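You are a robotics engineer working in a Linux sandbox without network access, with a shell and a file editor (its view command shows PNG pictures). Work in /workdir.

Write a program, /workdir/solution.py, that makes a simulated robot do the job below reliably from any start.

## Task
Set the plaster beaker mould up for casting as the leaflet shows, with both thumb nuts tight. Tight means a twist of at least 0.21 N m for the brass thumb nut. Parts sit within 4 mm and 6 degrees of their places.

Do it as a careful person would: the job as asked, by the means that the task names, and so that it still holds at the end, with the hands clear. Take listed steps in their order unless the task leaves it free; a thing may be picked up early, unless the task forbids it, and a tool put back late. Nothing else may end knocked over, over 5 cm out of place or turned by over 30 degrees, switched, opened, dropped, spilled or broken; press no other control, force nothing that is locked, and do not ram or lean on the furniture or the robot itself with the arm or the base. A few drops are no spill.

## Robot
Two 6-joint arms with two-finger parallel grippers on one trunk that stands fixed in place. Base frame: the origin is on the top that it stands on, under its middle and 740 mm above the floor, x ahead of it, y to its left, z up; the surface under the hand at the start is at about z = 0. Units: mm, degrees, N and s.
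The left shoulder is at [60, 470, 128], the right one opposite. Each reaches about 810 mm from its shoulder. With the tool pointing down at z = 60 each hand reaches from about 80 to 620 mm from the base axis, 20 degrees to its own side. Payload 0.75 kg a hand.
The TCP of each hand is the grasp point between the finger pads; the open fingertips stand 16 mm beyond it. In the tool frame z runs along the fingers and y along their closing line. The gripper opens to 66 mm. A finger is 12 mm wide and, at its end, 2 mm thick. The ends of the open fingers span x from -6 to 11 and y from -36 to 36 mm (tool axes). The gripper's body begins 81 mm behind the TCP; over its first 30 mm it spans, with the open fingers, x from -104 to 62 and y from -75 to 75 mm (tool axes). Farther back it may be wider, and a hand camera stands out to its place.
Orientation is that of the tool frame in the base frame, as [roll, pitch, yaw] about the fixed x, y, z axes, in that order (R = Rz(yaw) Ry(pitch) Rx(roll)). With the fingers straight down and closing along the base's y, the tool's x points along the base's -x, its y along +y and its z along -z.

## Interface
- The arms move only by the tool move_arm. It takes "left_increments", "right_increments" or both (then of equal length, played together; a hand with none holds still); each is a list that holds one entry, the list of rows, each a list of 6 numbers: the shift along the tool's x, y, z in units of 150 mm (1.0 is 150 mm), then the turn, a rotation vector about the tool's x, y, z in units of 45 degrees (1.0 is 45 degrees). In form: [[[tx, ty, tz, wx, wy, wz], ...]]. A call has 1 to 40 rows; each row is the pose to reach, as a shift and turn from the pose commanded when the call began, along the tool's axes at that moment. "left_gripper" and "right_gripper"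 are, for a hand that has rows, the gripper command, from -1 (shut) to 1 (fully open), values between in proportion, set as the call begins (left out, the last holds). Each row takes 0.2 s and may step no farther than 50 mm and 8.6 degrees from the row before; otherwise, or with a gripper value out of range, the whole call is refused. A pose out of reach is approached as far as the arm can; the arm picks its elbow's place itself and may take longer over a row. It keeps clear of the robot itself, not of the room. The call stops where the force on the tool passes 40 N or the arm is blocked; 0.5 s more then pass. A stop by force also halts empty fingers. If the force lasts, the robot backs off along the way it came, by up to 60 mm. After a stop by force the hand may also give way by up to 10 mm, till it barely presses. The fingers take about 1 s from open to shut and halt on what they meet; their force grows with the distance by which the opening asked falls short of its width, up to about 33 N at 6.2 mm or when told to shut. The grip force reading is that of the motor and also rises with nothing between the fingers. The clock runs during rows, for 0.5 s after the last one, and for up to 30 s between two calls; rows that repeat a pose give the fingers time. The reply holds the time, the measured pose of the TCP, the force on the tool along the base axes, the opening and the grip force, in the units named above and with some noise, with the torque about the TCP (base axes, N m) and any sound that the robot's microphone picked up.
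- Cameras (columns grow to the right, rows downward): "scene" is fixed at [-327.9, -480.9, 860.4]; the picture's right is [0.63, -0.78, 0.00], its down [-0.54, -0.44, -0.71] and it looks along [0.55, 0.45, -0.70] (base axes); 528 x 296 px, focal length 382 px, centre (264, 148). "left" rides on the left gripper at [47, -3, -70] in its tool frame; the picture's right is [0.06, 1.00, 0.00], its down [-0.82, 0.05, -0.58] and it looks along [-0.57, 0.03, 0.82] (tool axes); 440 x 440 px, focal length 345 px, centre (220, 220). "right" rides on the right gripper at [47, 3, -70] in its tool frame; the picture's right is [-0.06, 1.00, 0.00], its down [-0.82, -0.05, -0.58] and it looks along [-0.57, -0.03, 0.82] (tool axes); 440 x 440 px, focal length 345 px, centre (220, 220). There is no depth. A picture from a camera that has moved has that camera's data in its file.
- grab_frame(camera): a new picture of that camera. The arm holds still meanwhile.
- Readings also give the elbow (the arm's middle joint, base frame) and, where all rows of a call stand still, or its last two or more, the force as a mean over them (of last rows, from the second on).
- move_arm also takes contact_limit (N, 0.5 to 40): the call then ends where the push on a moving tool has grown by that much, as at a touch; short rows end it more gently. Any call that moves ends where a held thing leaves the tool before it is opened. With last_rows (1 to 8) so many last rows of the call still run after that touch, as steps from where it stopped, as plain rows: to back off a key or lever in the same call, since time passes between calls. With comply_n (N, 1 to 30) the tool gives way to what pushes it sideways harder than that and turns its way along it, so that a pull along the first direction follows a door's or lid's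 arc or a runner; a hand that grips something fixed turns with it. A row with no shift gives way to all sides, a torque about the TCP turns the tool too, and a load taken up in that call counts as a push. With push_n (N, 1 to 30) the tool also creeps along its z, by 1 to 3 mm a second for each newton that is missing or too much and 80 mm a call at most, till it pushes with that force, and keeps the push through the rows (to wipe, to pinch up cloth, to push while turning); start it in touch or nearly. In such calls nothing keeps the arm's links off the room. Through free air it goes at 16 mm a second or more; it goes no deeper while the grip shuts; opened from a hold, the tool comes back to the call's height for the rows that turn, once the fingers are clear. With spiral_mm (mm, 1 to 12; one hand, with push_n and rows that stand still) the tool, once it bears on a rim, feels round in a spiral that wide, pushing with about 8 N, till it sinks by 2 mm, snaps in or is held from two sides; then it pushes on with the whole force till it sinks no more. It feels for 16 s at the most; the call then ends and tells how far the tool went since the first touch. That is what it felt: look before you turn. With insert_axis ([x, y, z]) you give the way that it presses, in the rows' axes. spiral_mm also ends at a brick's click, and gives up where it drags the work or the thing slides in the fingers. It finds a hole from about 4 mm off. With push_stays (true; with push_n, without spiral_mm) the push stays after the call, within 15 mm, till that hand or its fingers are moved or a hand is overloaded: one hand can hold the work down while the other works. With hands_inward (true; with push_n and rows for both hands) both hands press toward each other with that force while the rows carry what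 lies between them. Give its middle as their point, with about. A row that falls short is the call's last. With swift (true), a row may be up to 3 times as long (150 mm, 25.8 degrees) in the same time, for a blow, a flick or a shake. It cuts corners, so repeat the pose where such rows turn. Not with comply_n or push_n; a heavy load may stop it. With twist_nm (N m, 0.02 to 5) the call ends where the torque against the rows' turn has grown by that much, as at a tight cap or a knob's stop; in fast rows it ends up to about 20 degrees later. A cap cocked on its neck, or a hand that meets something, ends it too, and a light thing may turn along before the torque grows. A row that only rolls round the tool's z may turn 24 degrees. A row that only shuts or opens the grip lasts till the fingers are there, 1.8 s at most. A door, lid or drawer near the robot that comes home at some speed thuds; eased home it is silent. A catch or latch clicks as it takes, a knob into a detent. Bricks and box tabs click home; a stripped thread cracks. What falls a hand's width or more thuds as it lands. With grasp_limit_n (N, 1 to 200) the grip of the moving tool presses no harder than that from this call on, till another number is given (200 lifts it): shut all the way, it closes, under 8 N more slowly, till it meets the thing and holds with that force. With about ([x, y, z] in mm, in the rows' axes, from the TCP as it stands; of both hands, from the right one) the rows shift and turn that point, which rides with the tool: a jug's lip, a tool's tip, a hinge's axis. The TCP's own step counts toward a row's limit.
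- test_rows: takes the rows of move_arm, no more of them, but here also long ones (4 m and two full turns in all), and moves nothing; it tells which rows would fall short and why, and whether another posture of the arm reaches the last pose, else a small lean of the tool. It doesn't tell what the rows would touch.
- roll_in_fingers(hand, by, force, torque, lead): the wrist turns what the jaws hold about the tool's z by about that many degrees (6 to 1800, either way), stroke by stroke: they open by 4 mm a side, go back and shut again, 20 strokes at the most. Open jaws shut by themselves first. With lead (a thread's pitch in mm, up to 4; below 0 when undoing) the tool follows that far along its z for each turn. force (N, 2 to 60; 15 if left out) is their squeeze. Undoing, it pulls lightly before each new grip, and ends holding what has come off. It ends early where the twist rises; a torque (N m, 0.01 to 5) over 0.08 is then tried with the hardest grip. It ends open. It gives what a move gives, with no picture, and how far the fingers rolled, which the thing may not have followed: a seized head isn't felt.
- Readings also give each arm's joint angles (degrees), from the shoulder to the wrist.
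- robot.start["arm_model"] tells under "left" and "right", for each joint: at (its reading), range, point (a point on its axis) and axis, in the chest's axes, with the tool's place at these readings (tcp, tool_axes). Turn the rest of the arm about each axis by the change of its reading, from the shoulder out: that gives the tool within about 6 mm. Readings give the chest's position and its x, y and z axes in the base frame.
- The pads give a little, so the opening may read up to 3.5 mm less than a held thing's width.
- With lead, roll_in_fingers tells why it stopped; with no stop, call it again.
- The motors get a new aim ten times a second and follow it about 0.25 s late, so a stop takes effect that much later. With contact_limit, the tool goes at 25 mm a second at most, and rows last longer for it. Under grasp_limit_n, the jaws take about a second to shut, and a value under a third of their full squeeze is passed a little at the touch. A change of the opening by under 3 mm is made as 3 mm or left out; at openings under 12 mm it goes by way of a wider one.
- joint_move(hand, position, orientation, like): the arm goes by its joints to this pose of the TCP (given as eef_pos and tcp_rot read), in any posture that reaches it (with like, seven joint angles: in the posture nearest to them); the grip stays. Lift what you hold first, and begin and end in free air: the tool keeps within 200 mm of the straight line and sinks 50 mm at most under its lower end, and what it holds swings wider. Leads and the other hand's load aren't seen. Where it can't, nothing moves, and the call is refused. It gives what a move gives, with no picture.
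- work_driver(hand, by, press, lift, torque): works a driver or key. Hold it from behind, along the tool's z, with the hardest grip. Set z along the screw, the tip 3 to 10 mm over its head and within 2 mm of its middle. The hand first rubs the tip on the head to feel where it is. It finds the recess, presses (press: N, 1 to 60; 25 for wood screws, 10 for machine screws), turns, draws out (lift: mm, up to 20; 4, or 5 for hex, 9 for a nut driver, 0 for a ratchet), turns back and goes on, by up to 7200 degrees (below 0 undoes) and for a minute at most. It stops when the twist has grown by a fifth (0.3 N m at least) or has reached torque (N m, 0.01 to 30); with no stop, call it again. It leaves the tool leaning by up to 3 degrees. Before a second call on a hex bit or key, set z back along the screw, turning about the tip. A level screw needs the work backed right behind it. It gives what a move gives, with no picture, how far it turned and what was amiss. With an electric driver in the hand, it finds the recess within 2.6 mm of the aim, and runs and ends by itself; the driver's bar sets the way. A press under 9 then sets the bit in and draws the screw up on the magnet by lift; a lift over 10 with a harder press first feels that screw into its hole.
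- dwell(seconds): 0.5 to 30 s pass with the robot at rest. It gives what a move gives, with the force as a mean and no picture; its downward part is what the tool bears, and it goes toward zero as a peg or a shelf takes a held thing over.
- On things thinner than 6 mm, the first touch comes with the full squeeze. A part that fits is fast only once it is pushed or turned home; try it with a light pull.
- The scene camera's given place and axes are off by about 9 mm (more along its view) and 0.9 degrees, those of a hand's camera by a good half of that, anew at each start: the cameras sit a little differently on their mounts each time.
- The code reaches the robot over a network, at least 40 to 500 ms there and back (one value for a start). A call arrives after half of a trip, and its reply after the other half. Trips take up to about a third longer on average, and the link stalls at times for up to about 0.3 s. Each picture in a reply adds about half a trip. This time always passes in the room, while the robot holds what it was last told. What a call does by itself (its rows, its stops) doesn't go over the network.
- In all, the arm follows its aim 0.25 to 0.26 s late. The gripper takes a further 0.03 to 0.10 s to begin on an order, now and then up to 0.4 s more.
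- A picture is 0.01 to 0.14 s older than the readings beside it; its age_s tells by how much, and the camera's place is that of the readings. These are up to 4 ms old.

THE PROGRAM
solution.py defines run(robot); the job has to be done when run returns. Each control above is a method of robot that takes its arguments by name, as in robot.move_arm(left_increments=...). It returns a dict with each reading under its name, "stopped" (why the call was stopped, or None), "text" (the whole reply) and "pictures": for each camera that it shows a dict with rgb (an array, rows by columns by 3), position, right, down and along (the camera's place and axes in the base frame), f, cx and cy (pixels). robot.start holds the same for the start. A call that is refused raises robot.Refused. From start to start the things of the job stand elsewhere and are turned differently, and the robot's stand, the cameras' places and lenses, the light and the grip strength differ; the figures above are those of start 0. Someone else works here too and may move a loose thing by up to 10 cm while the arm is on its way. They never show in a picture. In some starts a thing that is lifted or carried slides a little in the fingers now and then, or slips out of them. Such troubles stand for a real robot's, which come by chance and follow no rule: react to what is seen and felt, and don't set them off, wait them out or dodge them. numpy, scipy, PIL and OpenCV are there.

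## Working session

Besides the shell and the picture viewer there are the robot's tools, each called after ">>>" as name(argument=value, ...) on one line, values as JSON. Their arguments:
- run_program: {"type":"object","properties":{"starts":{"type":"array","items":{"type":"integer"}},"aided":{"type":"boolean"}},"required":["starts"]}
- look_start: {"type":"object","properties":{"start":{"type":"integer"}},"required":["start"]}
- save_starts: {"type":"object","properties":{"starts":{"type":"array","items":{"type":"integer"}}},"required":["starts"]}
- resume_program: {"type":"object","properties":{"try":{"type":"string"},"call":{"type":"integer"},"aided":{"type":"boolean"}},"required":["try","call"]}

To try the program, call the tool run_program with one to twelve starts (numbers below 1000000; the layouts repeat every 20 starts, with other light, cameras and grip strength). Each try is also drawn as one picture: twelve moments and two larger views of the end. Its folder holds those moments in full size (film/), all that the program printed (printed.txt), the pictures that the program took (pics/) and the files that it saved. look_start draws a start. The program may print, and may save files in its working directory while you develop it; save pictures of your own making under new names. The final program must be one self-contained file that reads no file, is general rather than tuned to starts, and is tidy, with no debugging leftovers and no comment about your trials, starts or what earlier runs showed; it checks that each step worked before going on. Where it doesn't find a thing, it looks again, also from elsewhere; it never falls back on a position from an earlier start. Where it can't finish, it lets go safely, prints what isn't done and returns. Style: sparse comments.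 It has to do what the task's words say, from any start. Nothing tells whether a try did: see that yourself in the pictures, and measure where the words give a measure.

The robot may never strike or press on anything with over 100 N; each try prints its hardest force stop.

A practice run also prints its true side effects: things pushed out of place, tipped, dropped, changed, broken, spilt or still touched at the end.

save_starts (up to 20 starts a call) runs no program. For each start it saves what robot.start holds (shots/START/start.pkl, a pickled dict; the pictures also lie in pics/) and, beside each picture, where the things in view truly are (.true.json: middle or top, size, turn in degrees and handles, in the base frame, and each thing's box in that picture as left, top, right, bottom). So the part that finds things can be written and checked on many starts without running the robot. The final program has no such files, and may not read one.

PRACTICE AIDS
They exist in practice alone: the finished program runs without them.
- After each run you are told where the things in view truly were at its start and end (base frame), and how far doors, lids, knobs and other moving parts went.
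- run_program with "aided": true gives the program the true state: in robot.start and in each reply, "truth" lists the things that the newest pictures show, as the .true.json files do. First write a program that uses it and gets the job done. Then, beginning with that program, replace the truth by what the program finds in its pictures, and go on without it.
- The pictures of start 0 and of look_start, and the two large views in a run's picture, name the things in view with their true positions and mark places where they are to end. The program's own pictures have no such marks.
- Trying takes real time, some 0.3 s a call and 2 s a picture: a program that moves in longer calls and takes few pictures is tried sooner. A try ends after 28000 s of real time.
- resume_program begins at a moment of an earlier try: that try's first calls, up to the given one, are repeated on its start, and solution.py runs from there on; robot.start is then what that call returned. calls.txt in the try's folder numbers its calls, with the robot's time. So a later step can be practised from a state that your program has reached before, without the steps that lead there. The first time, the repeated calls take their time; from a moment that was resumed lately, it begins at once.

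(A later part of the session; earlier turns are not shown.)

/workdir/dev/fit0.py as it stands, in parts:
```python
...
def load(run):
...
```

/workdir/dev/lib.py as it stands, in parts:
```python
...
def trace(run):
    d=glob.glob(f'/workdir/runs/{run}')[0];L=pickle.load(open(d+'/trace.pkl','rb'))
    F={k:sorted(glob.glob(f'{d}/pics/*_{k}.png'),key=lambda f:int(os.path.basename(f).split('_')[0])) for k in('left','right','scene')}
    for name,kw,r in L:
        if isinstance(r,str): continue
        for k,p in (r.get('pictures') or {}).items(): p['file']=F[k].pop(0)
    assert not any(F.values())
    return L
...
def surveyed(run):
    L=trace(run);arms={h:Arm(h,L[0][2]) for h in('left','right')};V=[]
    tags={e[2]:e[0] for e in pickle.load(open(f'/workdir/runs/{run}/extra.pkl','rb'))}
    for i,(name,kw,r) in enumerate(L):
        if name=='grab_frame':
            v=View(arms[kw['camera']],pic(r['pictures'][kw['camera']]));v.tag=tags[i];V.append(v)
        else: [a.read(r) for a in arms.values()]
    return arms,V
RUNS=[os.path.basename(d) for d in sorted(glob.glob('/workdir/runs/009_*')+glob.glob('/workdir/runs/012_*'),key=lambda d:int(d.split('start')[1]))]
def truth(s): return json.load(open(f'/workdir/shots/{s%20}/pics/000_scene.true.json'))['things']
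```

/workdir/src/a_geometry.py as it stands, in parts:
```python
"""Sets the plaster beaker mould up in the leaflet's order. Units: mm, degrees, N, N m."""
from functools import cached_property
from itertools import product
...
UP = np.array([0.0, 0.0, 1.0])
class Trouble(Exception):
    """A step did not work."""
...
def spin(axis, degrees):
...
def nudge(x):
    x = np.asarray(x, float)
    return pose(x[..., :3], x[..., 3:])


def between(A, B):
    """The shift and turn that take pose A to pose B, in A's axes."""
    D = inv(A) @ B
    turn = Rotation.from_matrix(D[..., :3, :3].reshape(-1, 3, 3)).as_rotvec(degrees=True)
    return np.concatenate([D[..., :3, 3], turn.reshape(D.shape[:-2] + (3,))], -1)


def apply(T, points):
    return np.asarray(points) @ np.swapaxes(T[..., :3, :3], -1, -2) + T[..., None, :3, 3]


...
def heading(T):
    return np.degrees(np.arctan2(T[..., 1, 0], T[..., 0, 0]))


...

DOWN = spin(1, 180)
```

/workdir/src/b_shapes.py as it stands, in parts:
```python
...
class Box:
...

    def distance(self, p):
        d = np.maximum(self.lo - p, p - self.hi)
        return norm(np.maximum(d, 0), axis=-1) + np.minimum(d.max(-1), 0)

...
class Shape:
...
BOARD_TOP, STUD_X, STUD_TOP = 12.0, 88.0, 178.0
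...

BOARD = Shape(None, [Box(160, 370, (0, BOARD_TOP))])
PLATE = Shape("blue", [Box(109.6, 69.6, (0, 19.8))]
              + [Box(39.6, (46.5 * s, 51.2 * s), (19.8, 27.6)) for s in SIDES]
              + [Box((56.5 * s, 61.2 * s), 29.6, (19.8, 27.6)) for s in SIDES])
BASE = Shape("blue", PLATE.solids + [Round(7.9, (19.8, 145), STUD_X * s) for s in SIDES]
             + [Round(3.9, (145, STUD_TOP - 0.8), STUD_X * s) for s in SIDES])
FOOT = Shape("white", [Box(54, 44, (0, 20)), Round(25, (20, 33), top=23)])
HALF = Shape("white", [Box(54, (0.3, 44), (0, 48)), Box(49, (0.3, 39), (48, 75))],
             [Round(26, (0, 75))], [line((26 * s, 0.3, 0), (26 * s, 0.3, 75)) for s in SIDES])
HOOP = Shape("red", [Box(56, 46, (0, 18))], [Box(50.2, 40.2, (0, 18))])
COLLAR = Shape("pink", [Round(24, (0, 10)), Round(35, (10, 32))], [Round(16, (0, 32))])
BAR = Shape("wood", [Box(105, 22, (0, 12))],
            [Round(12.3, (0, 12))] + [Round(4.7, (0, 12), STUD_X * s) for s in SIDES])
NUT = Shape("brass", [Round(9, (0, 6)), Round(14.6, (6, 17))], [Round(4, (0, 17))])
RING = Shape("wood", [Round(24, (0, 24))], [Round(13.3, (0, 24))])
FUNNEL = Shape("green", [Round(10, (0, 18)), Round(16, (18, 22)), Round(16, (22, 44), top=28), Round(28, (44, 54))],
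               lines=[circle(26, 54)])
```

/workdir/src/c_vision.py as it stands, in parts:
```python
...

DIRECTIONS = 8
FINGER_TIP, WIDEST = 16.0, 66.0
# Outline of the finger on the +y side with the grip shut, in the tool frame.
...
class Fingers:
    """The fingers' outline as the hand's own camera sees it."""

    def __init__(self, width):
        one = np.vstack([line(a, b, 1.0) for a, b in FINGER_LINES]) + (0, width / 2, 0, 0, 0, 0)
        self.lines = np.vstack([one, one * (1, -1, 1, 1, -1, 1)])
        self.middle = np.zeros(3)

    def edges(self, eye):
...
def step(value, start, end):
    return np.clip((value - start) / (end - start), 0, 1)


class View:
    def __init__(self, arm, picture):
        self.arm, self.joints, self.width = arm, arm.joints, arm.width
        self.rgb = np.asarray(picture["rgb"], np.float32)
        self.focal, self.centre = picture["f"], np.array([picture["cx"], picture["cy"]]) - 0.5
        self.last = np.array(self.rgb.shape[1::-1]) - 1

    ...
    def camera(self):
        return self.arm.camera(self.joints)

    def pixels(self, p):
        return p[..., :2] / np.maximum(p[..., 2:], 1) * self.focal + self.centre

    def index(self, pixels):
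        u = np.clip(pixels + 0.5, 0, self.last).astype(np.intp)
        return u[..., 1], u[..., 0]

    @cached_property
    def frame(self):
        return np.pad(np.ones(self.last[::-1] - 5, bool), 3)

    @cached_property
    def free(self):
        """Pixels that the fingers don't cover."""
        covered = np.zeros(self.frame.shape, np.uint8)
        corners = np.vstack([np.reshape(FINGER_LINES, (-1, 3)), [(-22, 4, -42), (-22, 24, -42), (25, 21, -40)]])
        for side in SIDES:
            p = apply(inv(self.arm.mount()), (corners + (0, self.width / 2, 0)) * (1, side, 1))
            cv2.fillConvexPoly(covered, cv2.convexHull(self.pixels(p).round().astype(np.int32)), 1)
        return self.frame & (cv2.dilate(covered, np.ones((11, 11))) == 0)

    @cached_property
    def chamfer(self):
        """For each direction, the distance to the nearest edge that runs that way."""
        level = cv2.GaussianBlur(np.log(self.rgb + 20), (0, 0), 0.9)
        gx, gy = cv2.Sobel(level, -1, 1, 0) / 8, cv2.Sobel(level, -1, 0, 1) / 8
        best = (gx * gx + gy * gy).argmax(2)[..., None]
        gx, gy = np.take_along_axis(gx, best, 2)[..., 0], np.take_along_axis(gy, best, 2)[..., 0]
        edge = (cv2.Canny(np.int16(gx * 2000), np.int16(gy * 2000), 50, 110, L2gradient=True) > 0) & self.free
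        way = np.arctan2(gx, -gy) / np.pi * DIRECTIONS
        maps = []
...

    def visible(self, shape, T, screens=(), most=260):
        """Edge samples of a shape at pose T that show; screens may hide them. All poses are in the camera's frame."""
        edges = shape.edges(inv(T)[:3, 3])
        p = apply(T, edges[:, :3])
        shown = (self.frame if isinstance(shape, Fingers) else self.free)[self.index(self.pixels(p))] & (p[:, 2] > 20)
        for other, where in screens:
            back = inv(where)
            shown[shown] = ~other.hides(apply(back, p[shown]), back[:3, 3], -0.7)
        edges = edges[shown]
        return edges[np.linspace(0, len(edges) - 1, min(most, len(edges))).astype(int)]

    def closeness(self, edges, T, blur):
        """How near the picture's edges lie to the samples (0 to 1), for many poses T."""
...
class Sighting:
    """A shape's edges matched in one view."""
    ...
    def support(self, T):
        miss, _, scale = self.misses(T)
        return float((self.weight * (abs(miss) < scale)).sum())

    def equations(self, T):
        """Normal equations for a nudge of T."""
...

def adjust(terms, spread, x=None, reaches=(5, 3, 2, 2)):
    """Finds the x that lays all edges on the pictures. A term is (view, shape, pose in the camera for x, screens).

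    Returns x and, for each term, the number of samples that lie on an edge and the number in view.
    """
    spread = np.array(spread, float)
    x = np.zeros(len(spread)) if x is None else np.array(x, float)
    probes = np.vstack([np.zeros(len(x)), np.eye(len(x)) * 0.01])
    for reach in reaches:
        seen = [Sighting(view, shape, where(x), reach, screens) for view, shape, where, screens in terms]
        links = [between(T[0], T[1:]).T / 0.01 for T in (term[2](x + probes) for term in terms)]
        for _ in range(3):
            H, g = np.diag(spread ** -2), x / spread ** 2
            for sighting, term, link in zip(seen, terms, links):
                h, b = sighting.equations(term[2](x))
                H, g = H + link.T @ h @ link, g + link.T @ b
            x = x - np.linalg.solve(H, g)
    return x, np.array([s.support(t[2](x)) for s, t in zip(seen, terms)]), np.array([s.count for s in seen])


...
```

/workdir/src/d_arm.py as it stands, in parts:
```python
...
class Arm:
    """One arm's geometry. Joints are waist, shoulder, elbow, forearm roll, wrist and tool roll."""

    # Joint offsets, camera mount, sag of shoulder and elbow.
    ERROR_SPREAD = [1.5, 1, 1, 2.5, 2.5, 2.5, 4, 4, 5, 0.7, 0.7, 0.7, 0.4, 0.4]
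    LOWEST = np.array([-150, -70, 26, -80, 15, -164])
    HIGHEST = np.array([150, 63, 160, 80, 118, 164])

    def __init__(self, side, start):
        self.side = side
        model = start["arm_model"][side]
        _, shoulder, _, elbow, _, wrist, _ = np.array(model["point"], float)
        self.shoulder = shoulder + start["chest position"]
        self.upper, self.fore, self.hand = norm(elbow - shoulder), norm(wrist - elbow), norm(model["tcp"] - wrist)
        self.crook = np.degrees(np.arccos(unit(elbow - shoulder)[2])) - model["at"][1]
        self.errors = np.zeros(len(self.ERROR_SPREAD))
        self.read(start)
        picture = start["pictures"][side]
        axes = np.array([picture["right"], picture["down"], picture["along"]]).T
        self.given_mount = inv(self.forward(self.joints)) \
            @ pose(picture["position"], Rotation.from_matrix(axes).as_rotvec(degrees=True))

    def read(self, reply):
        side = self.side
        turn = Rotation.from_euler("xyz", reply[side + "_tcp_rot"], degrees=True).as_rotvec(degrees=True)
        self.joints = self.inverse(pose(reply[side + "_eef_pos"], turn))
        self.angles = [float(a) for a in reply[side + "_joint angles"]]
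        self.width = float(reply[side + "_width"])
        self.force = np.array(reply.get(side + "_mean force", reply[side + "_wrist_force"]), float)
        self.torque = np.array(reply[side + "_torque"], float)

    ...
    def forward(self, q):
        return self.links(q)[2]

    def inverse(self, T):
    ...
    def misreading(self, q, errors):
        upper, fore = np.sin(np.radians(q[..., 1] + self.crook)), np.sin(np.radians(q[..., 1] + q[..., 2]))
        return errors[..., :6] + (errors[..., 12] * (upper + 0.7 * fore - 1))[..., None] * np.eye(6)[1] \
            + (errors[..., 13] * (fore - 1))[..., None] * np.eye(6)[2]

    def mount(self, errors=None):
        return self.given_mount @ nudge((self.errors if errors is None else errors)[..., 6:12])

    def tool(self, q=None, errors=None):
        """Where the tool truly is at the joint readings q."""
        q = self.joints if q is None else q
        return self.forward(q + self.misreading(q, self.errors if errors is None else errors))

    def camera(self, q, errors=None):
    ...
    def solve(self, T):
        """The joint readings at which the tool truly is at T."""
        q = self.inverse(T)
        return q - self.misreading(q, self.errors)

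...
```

View /workdir/v/a.png

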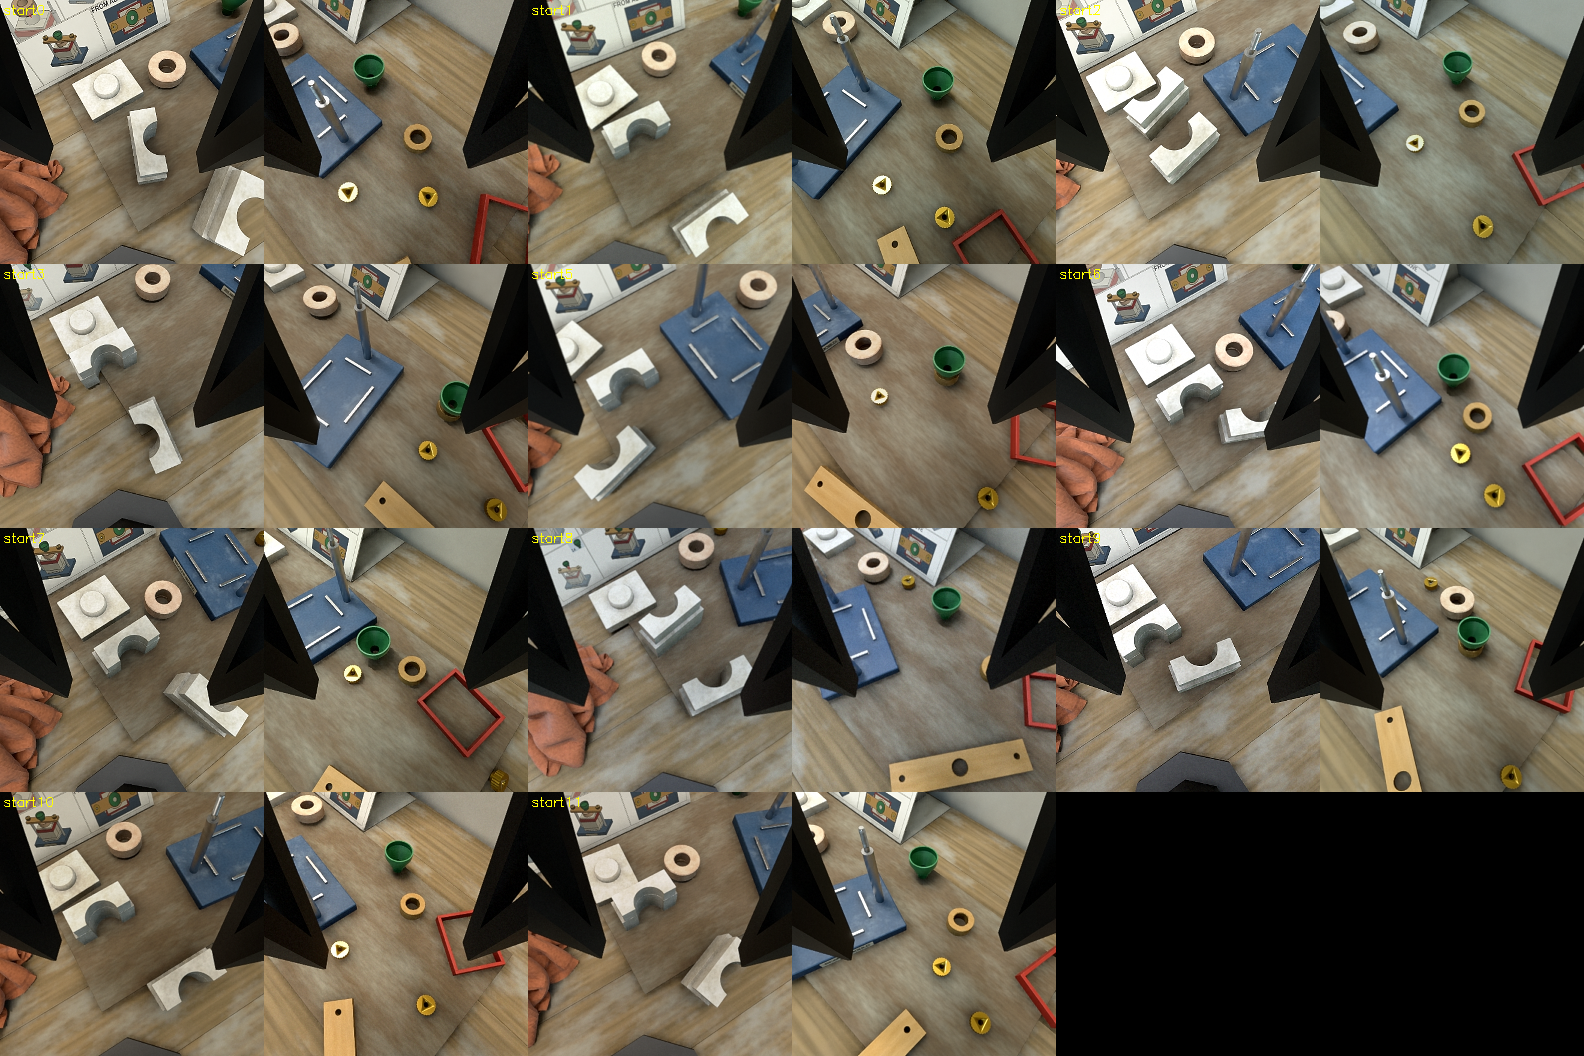

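```bash
cd /workdir && python3 - <<'EOF'
s=open('src/c_vision.py').read()
a=s.index('def adjust(')
s=s[:a]+'''class Fit:
    """The pose, near a guess with the given covariance, at which a shape's edges lie best on those in the views.

    Screens are things that may hide it.
    """

    def __init__(self, shape, views, guess, doubt, screens=()):
        self.shape, self.guess, self.x = shape, guess, np.zeros(6)
        self.doubt = np.diag(np.square(doubt, dtype=float)) if np.ndim(doubt) == 1 else doubt
        self.views = [(view, back, [(s.shape, back @ s.pose) for s in screens])
                      for view, back in ((view, inv(view.camera)) for view in views)]

    @property
    def pose(self):
        return self.guess @ nudge(self.x)

    def explore(self, rounds=7, tries=240, seed=0):
        random = np.random.default_rng(seed)
        cover, stiffness = self.doubt, inv(self.doubt)
        for k, blur in enumerate(np.geomspace(7, 1.5, rounds)):
            if k % 4 == 0:
                samples = [view.visible(self.shape, back @ self.pose, screens, 110)
                           for view, back, screens in self.views]
            x = np.vstack([self.x, random.multivariate_normal(self.x, cover, tries, method="cholesky")])
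            poses, merit = self.guess @ nudge(x), -0.004 * (x @ stiffness * x).sum(1)
            for (view, back, _), edges in zip(self.views, samples):
                if len(edges):
                    merit += (view.closeness(edges, back @ poses, blur) + 0.5 * view.likeness(self.shape, back @ poses)) \\
                        * len(edges) / sum(map(len, samples))
            elite = x[np.argsort(-merit)[:tries // 12]]
            self.x, self.merit, cover = elite[0], merit.max(), 0.8 * np.cov(elite.T) + 0.08 * cover
        return self

    def adjust(self, reaches=(4, 3, 2, 2)):
        stiffness = PIXEL_DOUBT ** 2 * inv(self.doubt)
        for reach in reaches:
            seen = [(Sighting(view, self.shape, back @ self.pose, reach, screens), back)
                    for view, back, screens in self.views]
            for _ in range(3):
                H, g = map(sum, zip(*[sighting.equations(back @ self.pose) for sighting, back in seen]))
                self.x = self.x - np.linalg.solve(H + stiffness, g + stiffness @ self.x)
        self.certainty = H / PIXEL_DOUBT ** 2
        self.count = sum(sighting.count for sighting, _ in seen)
        self.support = sum(sighting.support(back @ self.pose) for sighting, back in seen) / (self.count + 5)
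        return self


'''
s=s.replace('''DIRECTIONS = 8
''','''DIRECTIONS, PIXEL_DOUBT = 8, 1.5
GROUND = np.array([130.0, 116.0, 94.0], np.float32)
''')
s=s.replace('''    def __init__(self, width):
        one''','''    colour = None

    def __init__(self, width):
        one''').replace("        self.middle = np.zeros(3)\n","")
s=s.replace('''        self.arm, self.joints, self.width = arm, arm.joints, arm.width
''','''        self.arm, self.width = arm, arm.width
        self.joints = arm.inverse(camera_pose(picture) @ inv(arm.given_mount))
''')
s=s.replace('''    def visible(self''','''    @cached_property
    def colours(self):
        """For each material, how much each pixel looks like it."""
        r, g, b = np.moveaxis(np.log(cv2.GaussianBlur(self.rgb, (0, 0), 1) * self.arm.balance + 6), 2, 0)
        red, blue, light = r - g, b - g, g - np.log(GROUND[1])
        return {
            "blue": step(blue - red, 0.15, 0.35) * step(blue, 0.03, 0.15),
        }

    def likeness(self, shape, T):
        if shape.colour is None:
            return 0.0
        at = self.index(self.pixels(apply(T, shape.inner)))
        return np.where(self.free[at], self.colours[shape.colour][at], 0.6).mean(-1)

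    def visible(self''')
open('src/c_vision.py','w').write(s)

s=open('src/d_arm.py').read()
a=s.index('        picture = start["pictures"]');b=s.index('    def read(')
s=s[:a]+'''        self.given_mount = inv(self.forward(self.joints)) @ camera_pose(start["pictures"][side])
        self.balance = np.ones(3, np.float32)

'''+s[b:]
open('src/d_arm.py','w').write(s)

s=open('src/a_geometry.py').read()
s=s.replace('''DOWN = spin''','''def camera_pose(picture):
    axes = np.array([picture["right"], picture["down"], picture["along"]]).T
    return pose(picture["position"], Rotation.from_matrix(axes).as_rotvec(degrees=True))


DOWN = spin''').replace("from functools","from copy import copy\nfrom functools")
open('src/a_geometry.py','w').write(s)

s=open('src/b_shapes.py').read()
s=s.replace('''    def distance(self, p):
        d = np.min(''','''    @cached_property
    def inner(self):
        """Points spread evenly through the body."""
        p = np.random.default_rng(0).uniform(self.lo, self.hi, (12000, 3))
        p = p[self.distance(p) < -1]
        gap, chosen = norm(p - self.middle, axis=1) + 1e3, []
        for _ in range(48):
            chosen.append(p[gap.argmax()])
            gap = np.minimum(gap, norm(p - chosen[-1], axis=1))
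        return np.array(chosen)

    def distance(self, p):
        d = np.min(''').replace("FOOT = Shape","BASE.inner = PLATE.inner\nFOOT = Shape").replace("BOARD = Shape(None, [Box(160, 370, (0, BOARD_TOP))])\n","")
open('src/b_shapes.py','w').write(s)
EOF
cat > src/f_bench.py <<'EOF'
# ---------------------------------------------------------------- finding things

CELL = 5.0
AREA_LOW, AREA_CELLS = np.array([-20.0, -620.0]), (160, 260)


def plan_view(views, colour, height):
    """Over a grid at that height, how far the views agree on the colour."""
    total, count = np.zeros((2, *AREA_CELLS[::-1]), np.float32)
    grid = np.array([[CELL, 0, AREA_LOW[0]], [0, CELL, AREA_LOW[1]], [0, 0, height], [0, 0, 1]])
    cells = np.indices(total.shape)
    for view in views:
        lens = np.array([[view.focal, 0, view.centre[0], 0], [0, view.focal, view.centre[1], 0], [0, 0, 1, 0]])
        H = lens @ inv(view.camera) @ grid
        shown, alike = (cv2.warpPerspective(np.float32(image), H, AREA_CELLS, flags=cv2.WARP_INVERSE_MAP)
                        for image in (view.free, view.colours[colour]))
        shown *= H[2, 0] * cells[1] + H[2, 1] * cells[0] + H[2, 2] > 20
        total, count = total + shown * alike, count + shown
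    return (total + 0.1) / (count + 0.4)


def candidates(shape, views, rest, turns, most):
    """The poses, as turns and shifts of the pose rest, at which the shape's colour shows best."""
    poses = spin(2, np.asarray(turns, float)) @ rest
    spots = np.rint(apply(poses, shape.inner) / (CELL, CELL, 8)).astype(int)
    rim = abs(spots[..., :2]).max()
    layers = {z: np.pad(plan_view(views, shape.colour, 8 * z), rim, constant_values=0.25)
              for z in np.unique(spots[..., 2])}
    score = np.array([sum(layers[z][rim + y:, rim + x:][:AREA_CELLS[1], :AREA_CELLS[0]] for x, y, z in spot)
                      for spot in spots]) / len(shape.inner)
    found = []
    while len(found) < most and score.max() > 0.3:
        k, y, x = np.unravel_index(score.argmax(), score.shape)
        found.append((score[k, y, x], pose((*(AREA_LOW + CELL * np.array([x, y])), 0)) @ poses[k]))
        score[np.arange(k - 4, k + 5) % len(poses), max(y - 4, 0):y + 5, max(x - 4, 0):x + 5] = 0
    return found


class Calibration:
    """Both arms' errors and the base's place, kept together in one Kalman filter."""

    VIEW_DOUBT = np.diag([0.4, 0.4, 0.5, 0.12, 0.12, 0.1]) ** 2

    def __init__(self, arms):
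        self.slots = {arm.side: slice(14 * k, 14 * k + 14) for k, arm in enumerate(arms)}
        self.x = np.zeros(31)
        self.doubt = np.diag(np.square(2 * Arm.ERROR_SPREAD + [20, 20, 6]))
        for arm in arms:
            arm.errors = self.x[self.slots[arm.side]]

    def base(self, x=None):
        x = self.x if x is None else x
        return pose(x[..., 28:30] @ np.eye(3)[:2] + BOARD_TOP * UP) @ spin(2, x[..., 30])

    def loosen(self, shift, turn):
        self.doubt[28:, 28:] += np.diag([shift, shift, turn]) ** 2

    @staticmethod
    def slope(model, x):
        T = model(x + 0.01 * np.eye(len(x) + 1, len(x), -1))
        return between(T[0], T[1:]).T / 0.01

    def update(self, model, seen, certainty, noise):
        noise = noise + inv(certainty / 3 + 1e-4 * np.eye(6))
        x = self.x
        for _ in range(4):
            J = self.slope(model, x)
            gain = self.doubt @ J.T @ inv(J @ self.doubt @ J.T + noise)
            x = self.x + gain @ (between(model(x), seen) + J @ (x - self.x))
        self.x[:] = x
        self.doubt = self.doubt - gain @ J @ self.doubt
        self.doubt = (self.doubt + self.doubt.T) / 2

    def see_fingers(self, views):
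        arm, view = views[0].arm, copy(views[0])
        view.rgb, view.free = np.minimum(np.max([v.rgb for v in views], 0), 110), view.frame
        fits = [Fit(Fingers(view.width), [view], arm.tool(view.joints), [6, 6, 6, 0.5, 0.5, 0.5])
                .explore(9, 400, seed).adjust() for seed in range(4)]
        fit = max(fits, key=lambda f: f.support)
        if fit.support < 0.6:
            raise Trouble(f"the {arm.side} camera doesn't show its fingers")
        self.update(lambda x: inv(arm.mount(x[..., self.slots[arm.side]])), inv(view.camera) @ fit.pose,
                    fit.certainty, np.diag([0.1, 0.1, 0.1, 0.3, 0.3, 0.3]) ** 2)
        arm.balance = GROUND / np.median(np.vstack([v.rgb[v.free] for v in views]), 0)
        return fit

    def see_base(self, view, screens=()):
        def model(x):
            return inv(view.arm.camera(view.joints, x[..., self.slots[view.arm.side]])) @ self.base(x)

        J = self.slope(model, self.x)
        doubt = 2 * (J @ self.doubt @ J.T + self.VIEW_DOUBT)
        wide = np.trace(doubt) > 30
        fits = [Fit(BASE, [view], self.base(), doubt, screens).explore(10 if wide else 4, 400 if wide else 150, seed)
                .adjust() for seed in range(4 if wide else 1)]
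        fit = max(fits, key=lambda f: f.support)
        if fit.support < 0.5 or fit.count < 60:
            return None
        self.update(model, inv(view.camera) @ fit.pose, fit.certainty, self.VIEW_DOUBT)
        return fit


EOF
cat > dev/cal.py <<'EOF'
exec(open('/workdir/dev/lib.py').read())
out={}
for r in RUNS:
    t=time.time();arms,V=surveyed(r);S=[v for v in V if v.tag=='survey'];B=[v for v in V if v.tag=='base'];tb=truth(int(r.split('start')[1]))[0]
    C=Calibration(list(arms.values()))
    f=[C.see_fingers([v for v in S if v.arm is a]).support for a in arms.values()]
    sc,T=candidates(PLATE,S,pose(BOARD_TOP*UP),np.arange(0,180,4),1)[0];C.x[28:]=*T[:2,3],heading(T)
    err=lambda:np.r_[C.x[28:30]-tb['centre'][:2],(C.x[30]-tb['yaw']+90)%180-90]
    e0=err();F=[C.see_base(v) for v in B+S]
    print(r,np.array(f),round(float(sc),2),e0,' '.join('%d'%(100*f.support) if f else '-' for f in F),err(),round(time.time()-t))
    print('   ',C.x[:14].round(1),C.x[14:28].round(1));out[r]=(C.x,[a.balance for a in arms.values()])
print(np.sqrt(np.diag(C.doubt)));pickle.dump(out,open('/tmp/cal.pkl','wb'))
EOF
python3 dev/cal.py
```

```text
009_start0 [0.97 0.97] 0.74 [-15.   0.  -2.] 90 92 91 88 89 89 89 85 - 95 92 89 91 - - 94 96 93 88 - [ 1.96 -0.97 -0.62] 3
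    [-1.2  0.6 -0.4  2.  -1.7 -1.5 -3.4 -0.3  3.8  0.1 -0.   0.4  0.  -0. ] [-0.8  0.5 -0.7  0.6  1.8  0.8 -0.3  3.2  1.8  0.5 -0.5 -0.3 -0.2 -0. ]
009_start1 [0.93 0.97] 0.72 [24. 10.  1.] 86 77 77 81 84 89 90 89 - 83 75 67 79 - - 93 94 88 92 - [ 1.21 -5.04 -0.42] 2
    [ 1.8 -0.5 -0.2 -7.  -1.2 -1.7 -0.  -0.6 -5.7 -0.1 -0.   0.3  0.1  0. ] [-0.8 -0.1  0.  -0.1  2.1 -2.7 -3.1  1.  -0.8  0.7  0.2  0.   0.2 -0. ]
009_start2 [0.97 0.97] 0.72 [-7. -9. -2.] 90 91 92 93 89 85 85 90 - 87 95 88 87 92 - - 97 91 86 - [ 3.56 -1.47 -0.36] 2
    [-0.4  0.3 -0.5  0.5 -1.2  0.9 -3.3  3.5  6.8  0.8  0.6  0.1 -0.2  0. ] [-0.1  0.3 -0.5 -0.8 -0.   1.7  2.   5.2  8.   0.3 -0.2  0.4 -0.3 -0. ]
012_start3 [0.97 0.97] 0.71 [10. -3. 14.] 89 85 90 86 83 93 88 89 - 92 80 89 89 - - 96 95 90 94 - [-6.5   1.18  0.1 ] 2
    [ 0.3  0.2  0.1 -0.2  2.5  0.9 -2.6 -4.5 -0.8  0.1 -0.  -0.1  0.1 -0. ] [ 0.7 -0.  -0.2 -1.3  1.6  1.  -2.4  4.3  1.4  0.3 -0.2  0.6 -0.   0.1]
012_start5 [0.96 0.97] 0.67 [ 20. -17.  -9.] 89 79 77 80 89 92 90 90 - 81 84 79 78 89 - - - 94 85 - [-3.17 -0.21  0.12] 3
    [-0.5  0.2 -0.4  1.2  1.4  0.4 -0.2  1.3  9.4 -0.2  0.3 -0.2 -0.3  0.1] [-0.2 -0.   0.1  0.4  1.4 -1.6 -2.4 -1.1 -0.7 -0.   0.   0.2  0.1 -0. ]
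012_start6 [0.97 0.97] 0.76 [ 10. -10.   2.] 89 90 88 87 85 82 84 84 - 89 93 89 92 - - 93 91 88 84 - [3.28 1.42 0.38] 2
    [ 0.3  0.3 -0.7  0.   0.7  0.6  5.1  8.  -5.9 -0.2  0.3  0.3 -0.2  0. ] [ 0.7  0.2 -0.3 -1.5 -1.6 -2.  -4.7 -0.1  6.9  0.   0.3  0.3 -0.1  0.1]
012_start7 [0.97 0.97] 0.74 [19. -5. -3.] 90 91 87 86 90 94 87 86 - 97 90 89 94 95 - - 92 91 89 - [-6.39  0.63  0.92] 3
    [ 0.9  0.1 -0.4 -1.2  3.5  3.5  4.6  2.4 -2.5 -0.  -0.3  0.1 -0.2  0.1] [ 0.6  0.  -0.1 -0.4  0.8  3.3 -1.7 -0.1  3.6  0.2 -0.3  0.2 -0.   0. ]
012_start8 [0.97 0.97] 0.7 [ -6. -15.   0.] 88 85 80 81 82 83 80 85 - 86 84 85 74 - - 93 90 87 94 - [-0.4   2.47  0.18] 2
    [-1.3  0.6 -0.5  3.8  0.6  0.2  2.1  4.9  8.6  0.5  0.2 -0.   0.   0.1] [-1.2  0.2 -0.4  3.2  1.1 -0.7 -0.8  0.5 -8.4 -0.1 -0.  -0.   0.   0. ]
012_start9 [0.97 0.97] 0.71 [ 25. -20.  -2.] 88 94 88 92 83 90 85 82 - 96 94 92 92 94 - 93 93 92 87 - [-5.79  4.68  0.86] 2
    [ 1.1  0.2 -0.1 -0.   3.9  2.7  4.3  1.4  3.1  0.7  0.1  0.2 -0.4 -0. ] [ 1.3  0.2 -0.6 -0.9 -0.5  0.7  3.8  3.9  4.5  0.1 -0.8 -0.3 -0.2 -0. ]
012_start10 [0.97 0.97] 0.76 [-17. -20.   1.] 85 92 83 90 89 88 87 87 - 91 89 89 89 96 - - 94 88 97 - [ 2.97 -0.33 -0.11] 3
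    [-1.1  0.7 -0.7  2.9 -0.8 -1.5  2.4  0.8  8.6  0.6 -0.2 -0.1 -0.3 -0. ] [ 0.6  0.6 -0.8 -2.2  0.4 -0.1  0.6  3.5 -3.3  0.1 -0.3 -0.  -0.2 -0. ]
012_start11 [0.97 0.97] 0.75 [ 3. -2. -3.] 88 83 86 83 90 88 82 88 - 87 88 86 89 - - 93 91 91 91 - [ 3.99 -0.58  0.4 ] 2
    [ 0.5  0.1 -0.  -1.5 -1.1 -0.3  5.3  1.  -3.6 -0.1  0.5 -0.1  0.1  0. ] [ 0.5  0.2 -0.4 -1.7 -0.6  2.9  1.2 -1.5  3.8  0.2  0.1  0.2 -0.1  0. ]
[0.1  0.21 0.33 0.07 0.22 0.39 0.52 0.32 0.47 0.06 0.24 0.31 0.17 0.39 0.09 0.23 0.36 0.07 0.24 0.39 0.52 0.32 0.45 0.06 0.25 0.32 0.18 0.4  0.77 0.7  0.1 ]
```

```bash
cd /workdir && cat > /tmp/a.py <<'EOF'
exec(open('/workdir/dev/lib.py').read())
from scipy.optimize import least_squares
cal=pickle.load(open('/tmp/cal.pkl','rb'))
for r in RUNS:
    arms,V=surveyed(r);tb=truth(int(r.split('start')[1]))[0]
    C=Calibration(list(arms.values()));C.x[:]=cal[r][0]
    W=pose((*tb['centre'][:2],12))@spin(2,tb['yaw']+180*round((C.x[30]-tb['yaw'])/180))
    for a in arms.values():
        M=[]
        for v in V:
            if v.arm is a:
                f=Fit(BASE,[v],C.base(),[5,5,5,2,2,2]).adjust((6,4,3,2,2))
                if f.count>100 and f.support>.6: M.append((v,inv(v.camera)@f.pose,np.linalg.cholesky(inv(inv(f.certainty/3+1e-4*np.eye(6))+C.VIEW_DOUBT/4)).T))
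        m0=inv(a.mount())
        o=[]
        for free in (0,1):
            sp=np.r_[Arm.ERROR_SPREAD,[10,10,5,1,1,.3] if free else [.3,.3,.01,.01,.01,.3]]
            def res(x): return np.r_[np.concatenate([L@between(T,inv(a.camera(v.joints,x[:14]))@pose(x[14:17])@W@pose(turn=x[17:])) for v,T,L in M]),between(m0,inv(a.mount(x[:14])))/np.repeat([.2,.4],3),x/sp]
            s=least_squares(res,np.r_[a.errors,np.zeros(6)]);o.append(round(2*s.cost))
        print(r[4:],a.side[0],len(M),o,s.x[:6].round(1),s.x[12:].round(1))
EOF
python3 /tmp/a.py
```

```text
start0 l 8 [63, 19] [-0.6  0.1 -0.1  1.8 -1.9 -1.4] [-0.  -0.   5.8  0.2  2.1  0.2  0.6 -0. ]
start0 r 8 [39, 18] [-0.2 -0.2 -0.1  0.8  1.3  0.8] [-0.2 -0.  -3.5  3.5  3.2  0.  -0.8 -0. ]
start1 l 8 [142, 20] [ 1.9 -0.4 -0.4 -7.1 -1.4 -1.5] [-0.1 -0.   3.6 -7.4  0.3 -0.4 -0.3 -0.1]
start1 r 8 [26, 20] [-0.2 -0.2 -0.3  0.1  2.  -2.7] [-0.1 -0.1 -3.1  1.   3.4  0.4 -0.4 -0. ]
start2 l 9 [65, 25] [-0.1 -0.6 -0.1  0.5 -1.3  0.8] [-0.   0.   5.2 -0.8  4.9 -0.3  0.7 -0. ]
start2 r 7 [38, 31] [ 0.2 -0.4  0.6 -0.6 -0.9  1.8] [-0.2 -0.1 -0.   1.7  1.8  0.  -0.6 -0. ]
start3 l 7 [46, 9] [ 0.3  0.1  0.2 -0.4  2.3  0.9] [-0.1 -0.  -7.3 -0.8  1.  -0.5  0.3  0.1]
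start3 r 8 [37, 13] [ 0.7 -0.5  0.  -1.3  1.3  1.1] [-0.  -0.  -4.8  1.7  2.3  0.2 -0.6 -0.1]
start5 l 9 [39, 18] [-0.6 -0.5  0.1  1.3  1.   0.3] [-0.3  0.  -2.8 -1.   2.3  0.5  0.5  0. ]
start5 r 6 [11, 10] [-0.3  0.1  0.   0.5  1.2 -1.6] [-0.1 -0.1 -2.   0.9  0.9 -0.2 -0.  -0. ]
start6 l 8 [30, 21] [-0.  -0.2 -0.4  0.   0.4  0.6] [-0.1 -0.   1.1 -1.4  1.7 -0.4  0.5 -0. ]
start6 r 8 [63, 18] [ 0.3 -0.4  0.5 -1.3 -2.4 -1.9] [-0.2  0.   5.8  1.5  1.6  0.1 -0.8  0. ]
start7 l 8 [90, 16] [-0.1 -0.5  0.3 -1.2  3.   3.5] [ -0.2  -0.  -12.7  -4.5   1.3   0.3   0.6   0.1]
start7 r 7 [18, 13] [-0.2 -0.   0.  -0.4  0.4  3.4] [-0.2 -0.   1.9 -0.6  1.1 -0.4  0.1  0. ]
start8 l 8 [68, 40] [-1.4 -0.1 -0.1  3.7  0.1  0.1] [-0.   0.  -1.3 -0.7  3.4 -0.5  0.8  0.1]
start8 r 8 [56, 20] [-1.3 -0.3  0.4  3.3  0.3 -0.7] [-0.   0.   0.5  4.8  0.5  0.3 -0.7  0. ]
start9 l 9 [172, 30] [ 0.2 -0.6  0.   0.1  3.8  2.6] [ -0.4  -0.1 -10.3  -0.6   5.1  -0.8   0.5   0.1]
start9 r 8 [44, 19] [ 0.3 -0.3  0.2 -1.  -1.4  0.8] [-0.1  0.   5.6  1.3  1.4 -0.6 -0.4  0. ]
start10 l 9 [51, 27] [-0.9 -0.3 -0.2  2.8 -1.1 -1.4] [-0.2 -0.1  4.2 -0.1  4.2 -0.5  0.8  0. ]
start10 r 7 [17, 12] [ 0.5  0.  -0.3 -2.3  0.2 -0.1] [-0.1 -0.   3.8 -1.3  2.3 -0.3 -0.3  0. ]
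start11 l 8 [53, 17] [ 0.  -0.1  0.1 -1.6 -1.2 -0.4] [-0.   0.  -0.6 -4.4  0.6  0.6  0.   0. ]
start11 r 7 [22, 11] [ 0.2 -0.3 -0.2 -1.7 -0.8  2.8] [-0.1 -0.   7.1 -1.2  3.  -0.5  0.1  0.1]
```

```bash
cd /workdir && python3 - <<'EOF'
s=open('src/d_arm.py').read()
s=s.replace("camera mount, sag of shoulder and elbow.","camera mount, sag of shoulder and elbow, the arm's own mount.").replace("ERROR_SPREAD = [1.5, 1, 1, 2.5, 2.5, 2.5, 4, 4, 5, 0.7, 0.7, 0.7, 0.4, 0.4]","ERROR_SPREAD = [1, 0.6, 0.6, 3, 2.5, 2.5, 4, 4, 6, 0.5, 0.5, 0.5, 0.3, 0.3, 4, 4, 3, 0.3, 0.3, 0.1]")
s=s.replace('''        q = self.joints if q is None else q
        return self.forward(q + self.misreading(q, self.errors if errors is None else errors))
''','''        q, errors = self.joints if q is None else q, self.errors if errors is None else errors
        return self.stand(errors) @ self.forward(q + self.misreading(q, errors))
''').replace('''    def tool(self''','''    def stand(self, errors):
        return pose(self.shoulder) @ nudge(errors[..., 14:]) @ pose(-self.shoulder)

    def tool(self''').replace("        q = self.inverse(T)\n","        q = self.inverse(inv(self.stand(self.errors)) @ T)\n")
open('src/d_arm.py','w').write(s)
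s=open('src/f_bench.py').read()
s=s.replace('''        self.slots = {arm.side: slice(14 * k, 14 * k + 14) for k, arm in enumerate(arms)}
        self.x = np.zeros(31)
''','''        size = len(Arm.ERROR_SPREAD)
        self.slots = {arm.side: slice(size * k, size * k + size) for k, arm in enumerate(arms)}
        self.x = np.zeros(2 * size + 3)
''').replace("28:30","-3:-1").replace("..., 30]","..., -1]").replace("[28:, 28:]","[-3:, -3:]")
open('src/f_bench.py','w').write(s)
s=open('dev/cal.py').read().replace("28:30","-3:-1").replace("[28:]","[-3:]").replace("[30]","[-1]").replace("print('   ',C.x[:14].round(1),C.x[14:28].round(1));","")
open('dev/cal.py','w').write(s)
EOF
python3 dev/cal.py | tail -4
cat > /tmp/a.py <<'EOF'
exec(open('/workdir/dev/lib.py').read())
from scipy.optimize import least_squares
cal=pickle.load(open('/tmp/cal.pkl','rb'));Hs=0;gs=0;X=[]
names='fscale sag_sh sag_el sag_wr L1 L2 L3 z roll_sag'.split();ssp=np.array([1,1,1,1,1,1,2,2,1.])
for r in RUNS:
    arms,V=surveyed(r);tb=truth(int(r.split('start')[1]))[0]
    C=Calibration(list(arms.values()));C.x[:]=cal[r][0]
    W=pose((*tb['centre'][:2],12))@spin(2,tb['yaw']+180*round((C.x[-1]-tb['yaw'])/180))
    for a in arms.values():
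        M=[]
        for v in V:
            if v.arm is a:
                f=Fit(BASE,[v],C.base(),[5,5,5,2,2,2]).adjust((6,4,3,2,2))
                if f.count>100 and f.support>.6: M.append((v,inv(v.camera)@f.pose,np.linalg.cholesky(inv(inv(f.certainty/3+1e-4*np.eye(6))+C.VIEW_DOUBT/4)).T))
        m0=inv(a.mount());L0=np.array([a.upper,a.fore,a.hand]);sp=np.array(Arm.ERROR_SPREAD)
        def res(y):
            x=y[:20].copy();s=y[20:];x[12:14]+=s[1:3];x[16]+=s[7];a.upper,a.fore,a.hand=L0+s[4:7];o=[]
            for v,T,L in M:
                q=v.joints.copy();q[4]+=s[3]*np.sin(np.radians(q[1]+q[2]+q[4]));q[3]+=s[8]*np.sin(np.radians(q[3]))
                P=inv(a.camera(q,x))@W;P[2,3]*=1+s[0]/100;o.append(L@between(T,P))
            return np.r_[np.concatenate(o),between(m0,inv(a.mount(x)))/np.repeat([.2,.4],3),y[:20]/sp]
        s=least_squares(lambda x:res(np.r_[x,np.zeros(9)]),a.errors.copy());y=np.r_[s.x,np.zeros(9)];X.append(s.x)
        r0=res(y);J=np.array([(res(y+.01*e)-r0)/.01 for e in np.eye(29)]).T;H=J.T@J;g=J.T@r0
        Hs=Hs+H[20:,20:]-H[20:,:20]@np.linalg.solve(H[:20,:20],H[:20,20:]);gs=gs+g[20:]
print(np.mean(X,0));print(np.std(X,0))
P=inv(Hs+np.diag(ssp**-2));print(names,-P@gs,np.sqrt(np.diag(P)));print('single',-gs/np.diag(Hs),gs**2/np.diag(Hs))
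EOF
python3 /tmp/a.py
```

```text
012_start10 [0.97 0.97] 0.76 [-27. -15.  -7.] 85 92 82 89 90 86 88 89 - 91 89 91 89 95 - - 95 88 97 - [ 2.74 -0.82 -0.02] 3
012_start11 [0.97 0.97] 0.75 [-12.   3.   1.] 87 82 86 84 91 88 84 88 - 87 86 88 89 - - 93 91 90 91 - [ 3.26 -1.01  0.33] 3
[0.34 0.32 0.38 0.09 0.32 0.34 0.47 0.32 0.49 0.06 0.22 0.27 0.16 0.3  3.77 2.87 1.95 0.22 0.15 0.1  0.34 0.33 0.4  0.1  0.33 0.35 0.47 0.32 0.46 0.06 0.22 0.28 0.16 0.3  3.78 2.87 1.95 0.22 0.16
 0.1  2.9  3.18 0.32]
[-0.06  0.01 -0.14 -0.18  0.33  0.38  0.27  1.59  1.89  0.2   0.    0.06 -0.13  0.01  0.57  0.43  2.05  0.03  0.07 -0.  ]
[0.69 0.17 0.15 2.18 1.6  1.73 3.   2.66 5.08 0.29 0.29 0.19 0.11 0.03 5.45 2.22 1.06 0.33 0.23 0.01]
['fscale', 'sag_sh', 'sag_el', 'sag_wr', 'L1', 'L2', 'L3', 'z', 'roll_sag'] [-0.15 -0.08 -0.49  0.41  0.74  0.82  2.67  3.56 -0.45] [0.06 0.09 0.61 0.1  0.31 0.47 0.6  1.08 0.11]
single [-0.   -0.17  0.38 -0.02  1.14  1.91  0.12  3.02 -0.06] [ 0.    5.6   0.66  0.35 18.7  24.03  0.34 15.15  1.61]
```

```bash
cd /workdir && cat >> dev/lib.py <<'EOF'
NAMES={'foot':FOOT,'half':HALF,'hoop':HOOP,'collar':COLLAR,'bar':BAR,'slip funnel':FUNNEL,'nut':NUT,'ring':RING}
def kind(t): return next((k for k in NAMES if t['name'].endswith(k) or k=='foot' and 'foot' in t['name']),None)
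def calibrated(r):
    cal=pickle.load(open('/tmp/cal.pkl','rb'));arms,V=surveyed(r);C=Calibration(list(arms.values()));C.x[:]=cal[r][0]
    for a,b in zip(arms.values(),cal[r][1]): a.balance=b
    tr=truth(int(r.split('start')[1]));tb=tr[0]
    W=pose((*tb['centre'][:2],12))@spin(2,tb['yaw']+180*round((C.x[-1]-tb['yaw'])/180))
    return arms,V,C,tr,C.base()@inv(W)
EOF
cat > /tmp/a.py <<'EOF'
exec(open('/workdir/dev/lib.py').read())
D={k:[] for k in [*NAMES,'ground']};rng=np.random.default_rng(0)
for r in RUNS:
    arms,V,C,tr,G=calibrated(r);P=[]
    for t in tr:
        k=kind(t)
        if k and t['tilt']==0: P.append((k,apply(G@pose(t['centre'])@spin(2,t['yaw'])@pose(-NAMES[k].middle),NAMES[k].inner[NAMES[k].inner[:,2]>4])))
    g=np.c_[rng.uniform((90,-450),(490,400),(500,2)),np.full(500,10)]
    g=g[np.all([norm(g[:,:2]-t['centre'][:2],axis=1)>norm(t['size'])*.5+t['size'][2]*.5 for t in tr if kind(t) or 'base' in t['name']],0)];P.append(('ground',g))
    for v in V:
        rr,gg,b=np.moveaxis(np.log(cv2.GaussianBlur(v.rgb,(0,0),1)*v.arm.balance+6),2,0);F=np.dstack([rr-gg,b-gg,gg-np.log(116)])
        for k,p in P:
            c=apply(inv(v.camera),p);at=v.index(v.pixels(c));D[k].append(F[at][v.free[at]&(c[:,2]>50)&(c[:,2]<480)])
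im=np.zeros((2*260,9*175,3),np.uint8)
for i,(k,d) in enumerate(D.items()):
    d=np.vstack(d);print(k,len(d),*np.percentile(d,[3,25,50,75,97],axis=0).T)
im=np.zeros((3*330,3*500),np.float32)
for i,(k,d) in enumerate(D.items()):
    d=np.vstack(d);a=np.histogram2d(d[:,0],d[:,1],(55,160),[[-.1,.45],[-1.4,.2]])[0];b=np.histogram2d(d[:,2],d[:,1],(55,160),[[-.8,.85],[-1.4,.2]])[0]
    t=np.sqrt(np.vstack([a[::-1]/a.max(),b[::-1]/b.max()]));t=cv2.resize(t,(480,330),interpolation=0);t[:,::60]+=.2;t[::165]=1;t[15:165:30]+=.2;t[170::20]+=.2;cv2.putText(t,k,(5,20),0,.6,1);im[i//3*330:i//3*330+330,i%3*500:i%3*500+480]=t
cv2.imwrite('v/a.png',np.clip(im*255,0,255))
EOF
python3 /tmp/a.py
```

```text
foot 1471 [-0.01  0.    0.01  0.02  0.04] [-0.14 -0.09 -0.08 -0.06 -0.02] [-0.21  0.54  0.64  0.71  0.81]
half 3019 [-0.07 -0.01  0.01  0.02  0.06] [-0.17 -0.1  -0.08 -0.05  0.01] [-0.27  0.05  0.39  0.65  0.8 ]
hoop 788 [0.52 0.74 0.84 0.94 1.5 ] [-0.44 -0.21 -0.15 -0.12 -0.07] [-2.03 -0.73 -0.49 -0.35 -0.14]
collar 4073 [0.02 0.09 0.12 0.14 0.22] [-0.3  -0.19 -0.16 -0.13 -0.07] [-0.73 -0.05  0.49  0.59  0.69]
bar 656 [0.17 0.19 0.21 0.22 0.26] [-0.6  -0.44 -0.39 -0.36 -0.3 ] [-0.35  0.2   0.31  0.39  0.45]
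slip funnel 3599 [-1.52 -0.99 -0.8  -0.64 -0.24] [-0.92 -0.64 -0.52 -0.43 -0.28] [-1.14 -0.6  -0.39 -0.17  0.17]
nut 5926 [0.01 0.16 0.22 0.26 0.39] [-1.87 -1.4  -1.05 -0.73 -0.07] [-0.92 -0.39 -0.05  0.32  0.73]
ring 2566 [-0.97  0.19  0.22  0.24  0.32] [-1.03 -0.64 -0.53 -0.45 -0.17] [-1.01 -0.41 -0.07  0.24  0.38]
ground 4608 [0.03 0.08 0.11 0.13 0.15] [-0.32 -0.26 -0.21 -0.16 -0.08] [-0.43 -0.03  0.07  0.16  0.32][ WARN:0@2.866] global loadsave.cpp:1063 imwrite_ Unsupported depth image for selected encoder is fallbacked to CV_8U.
```

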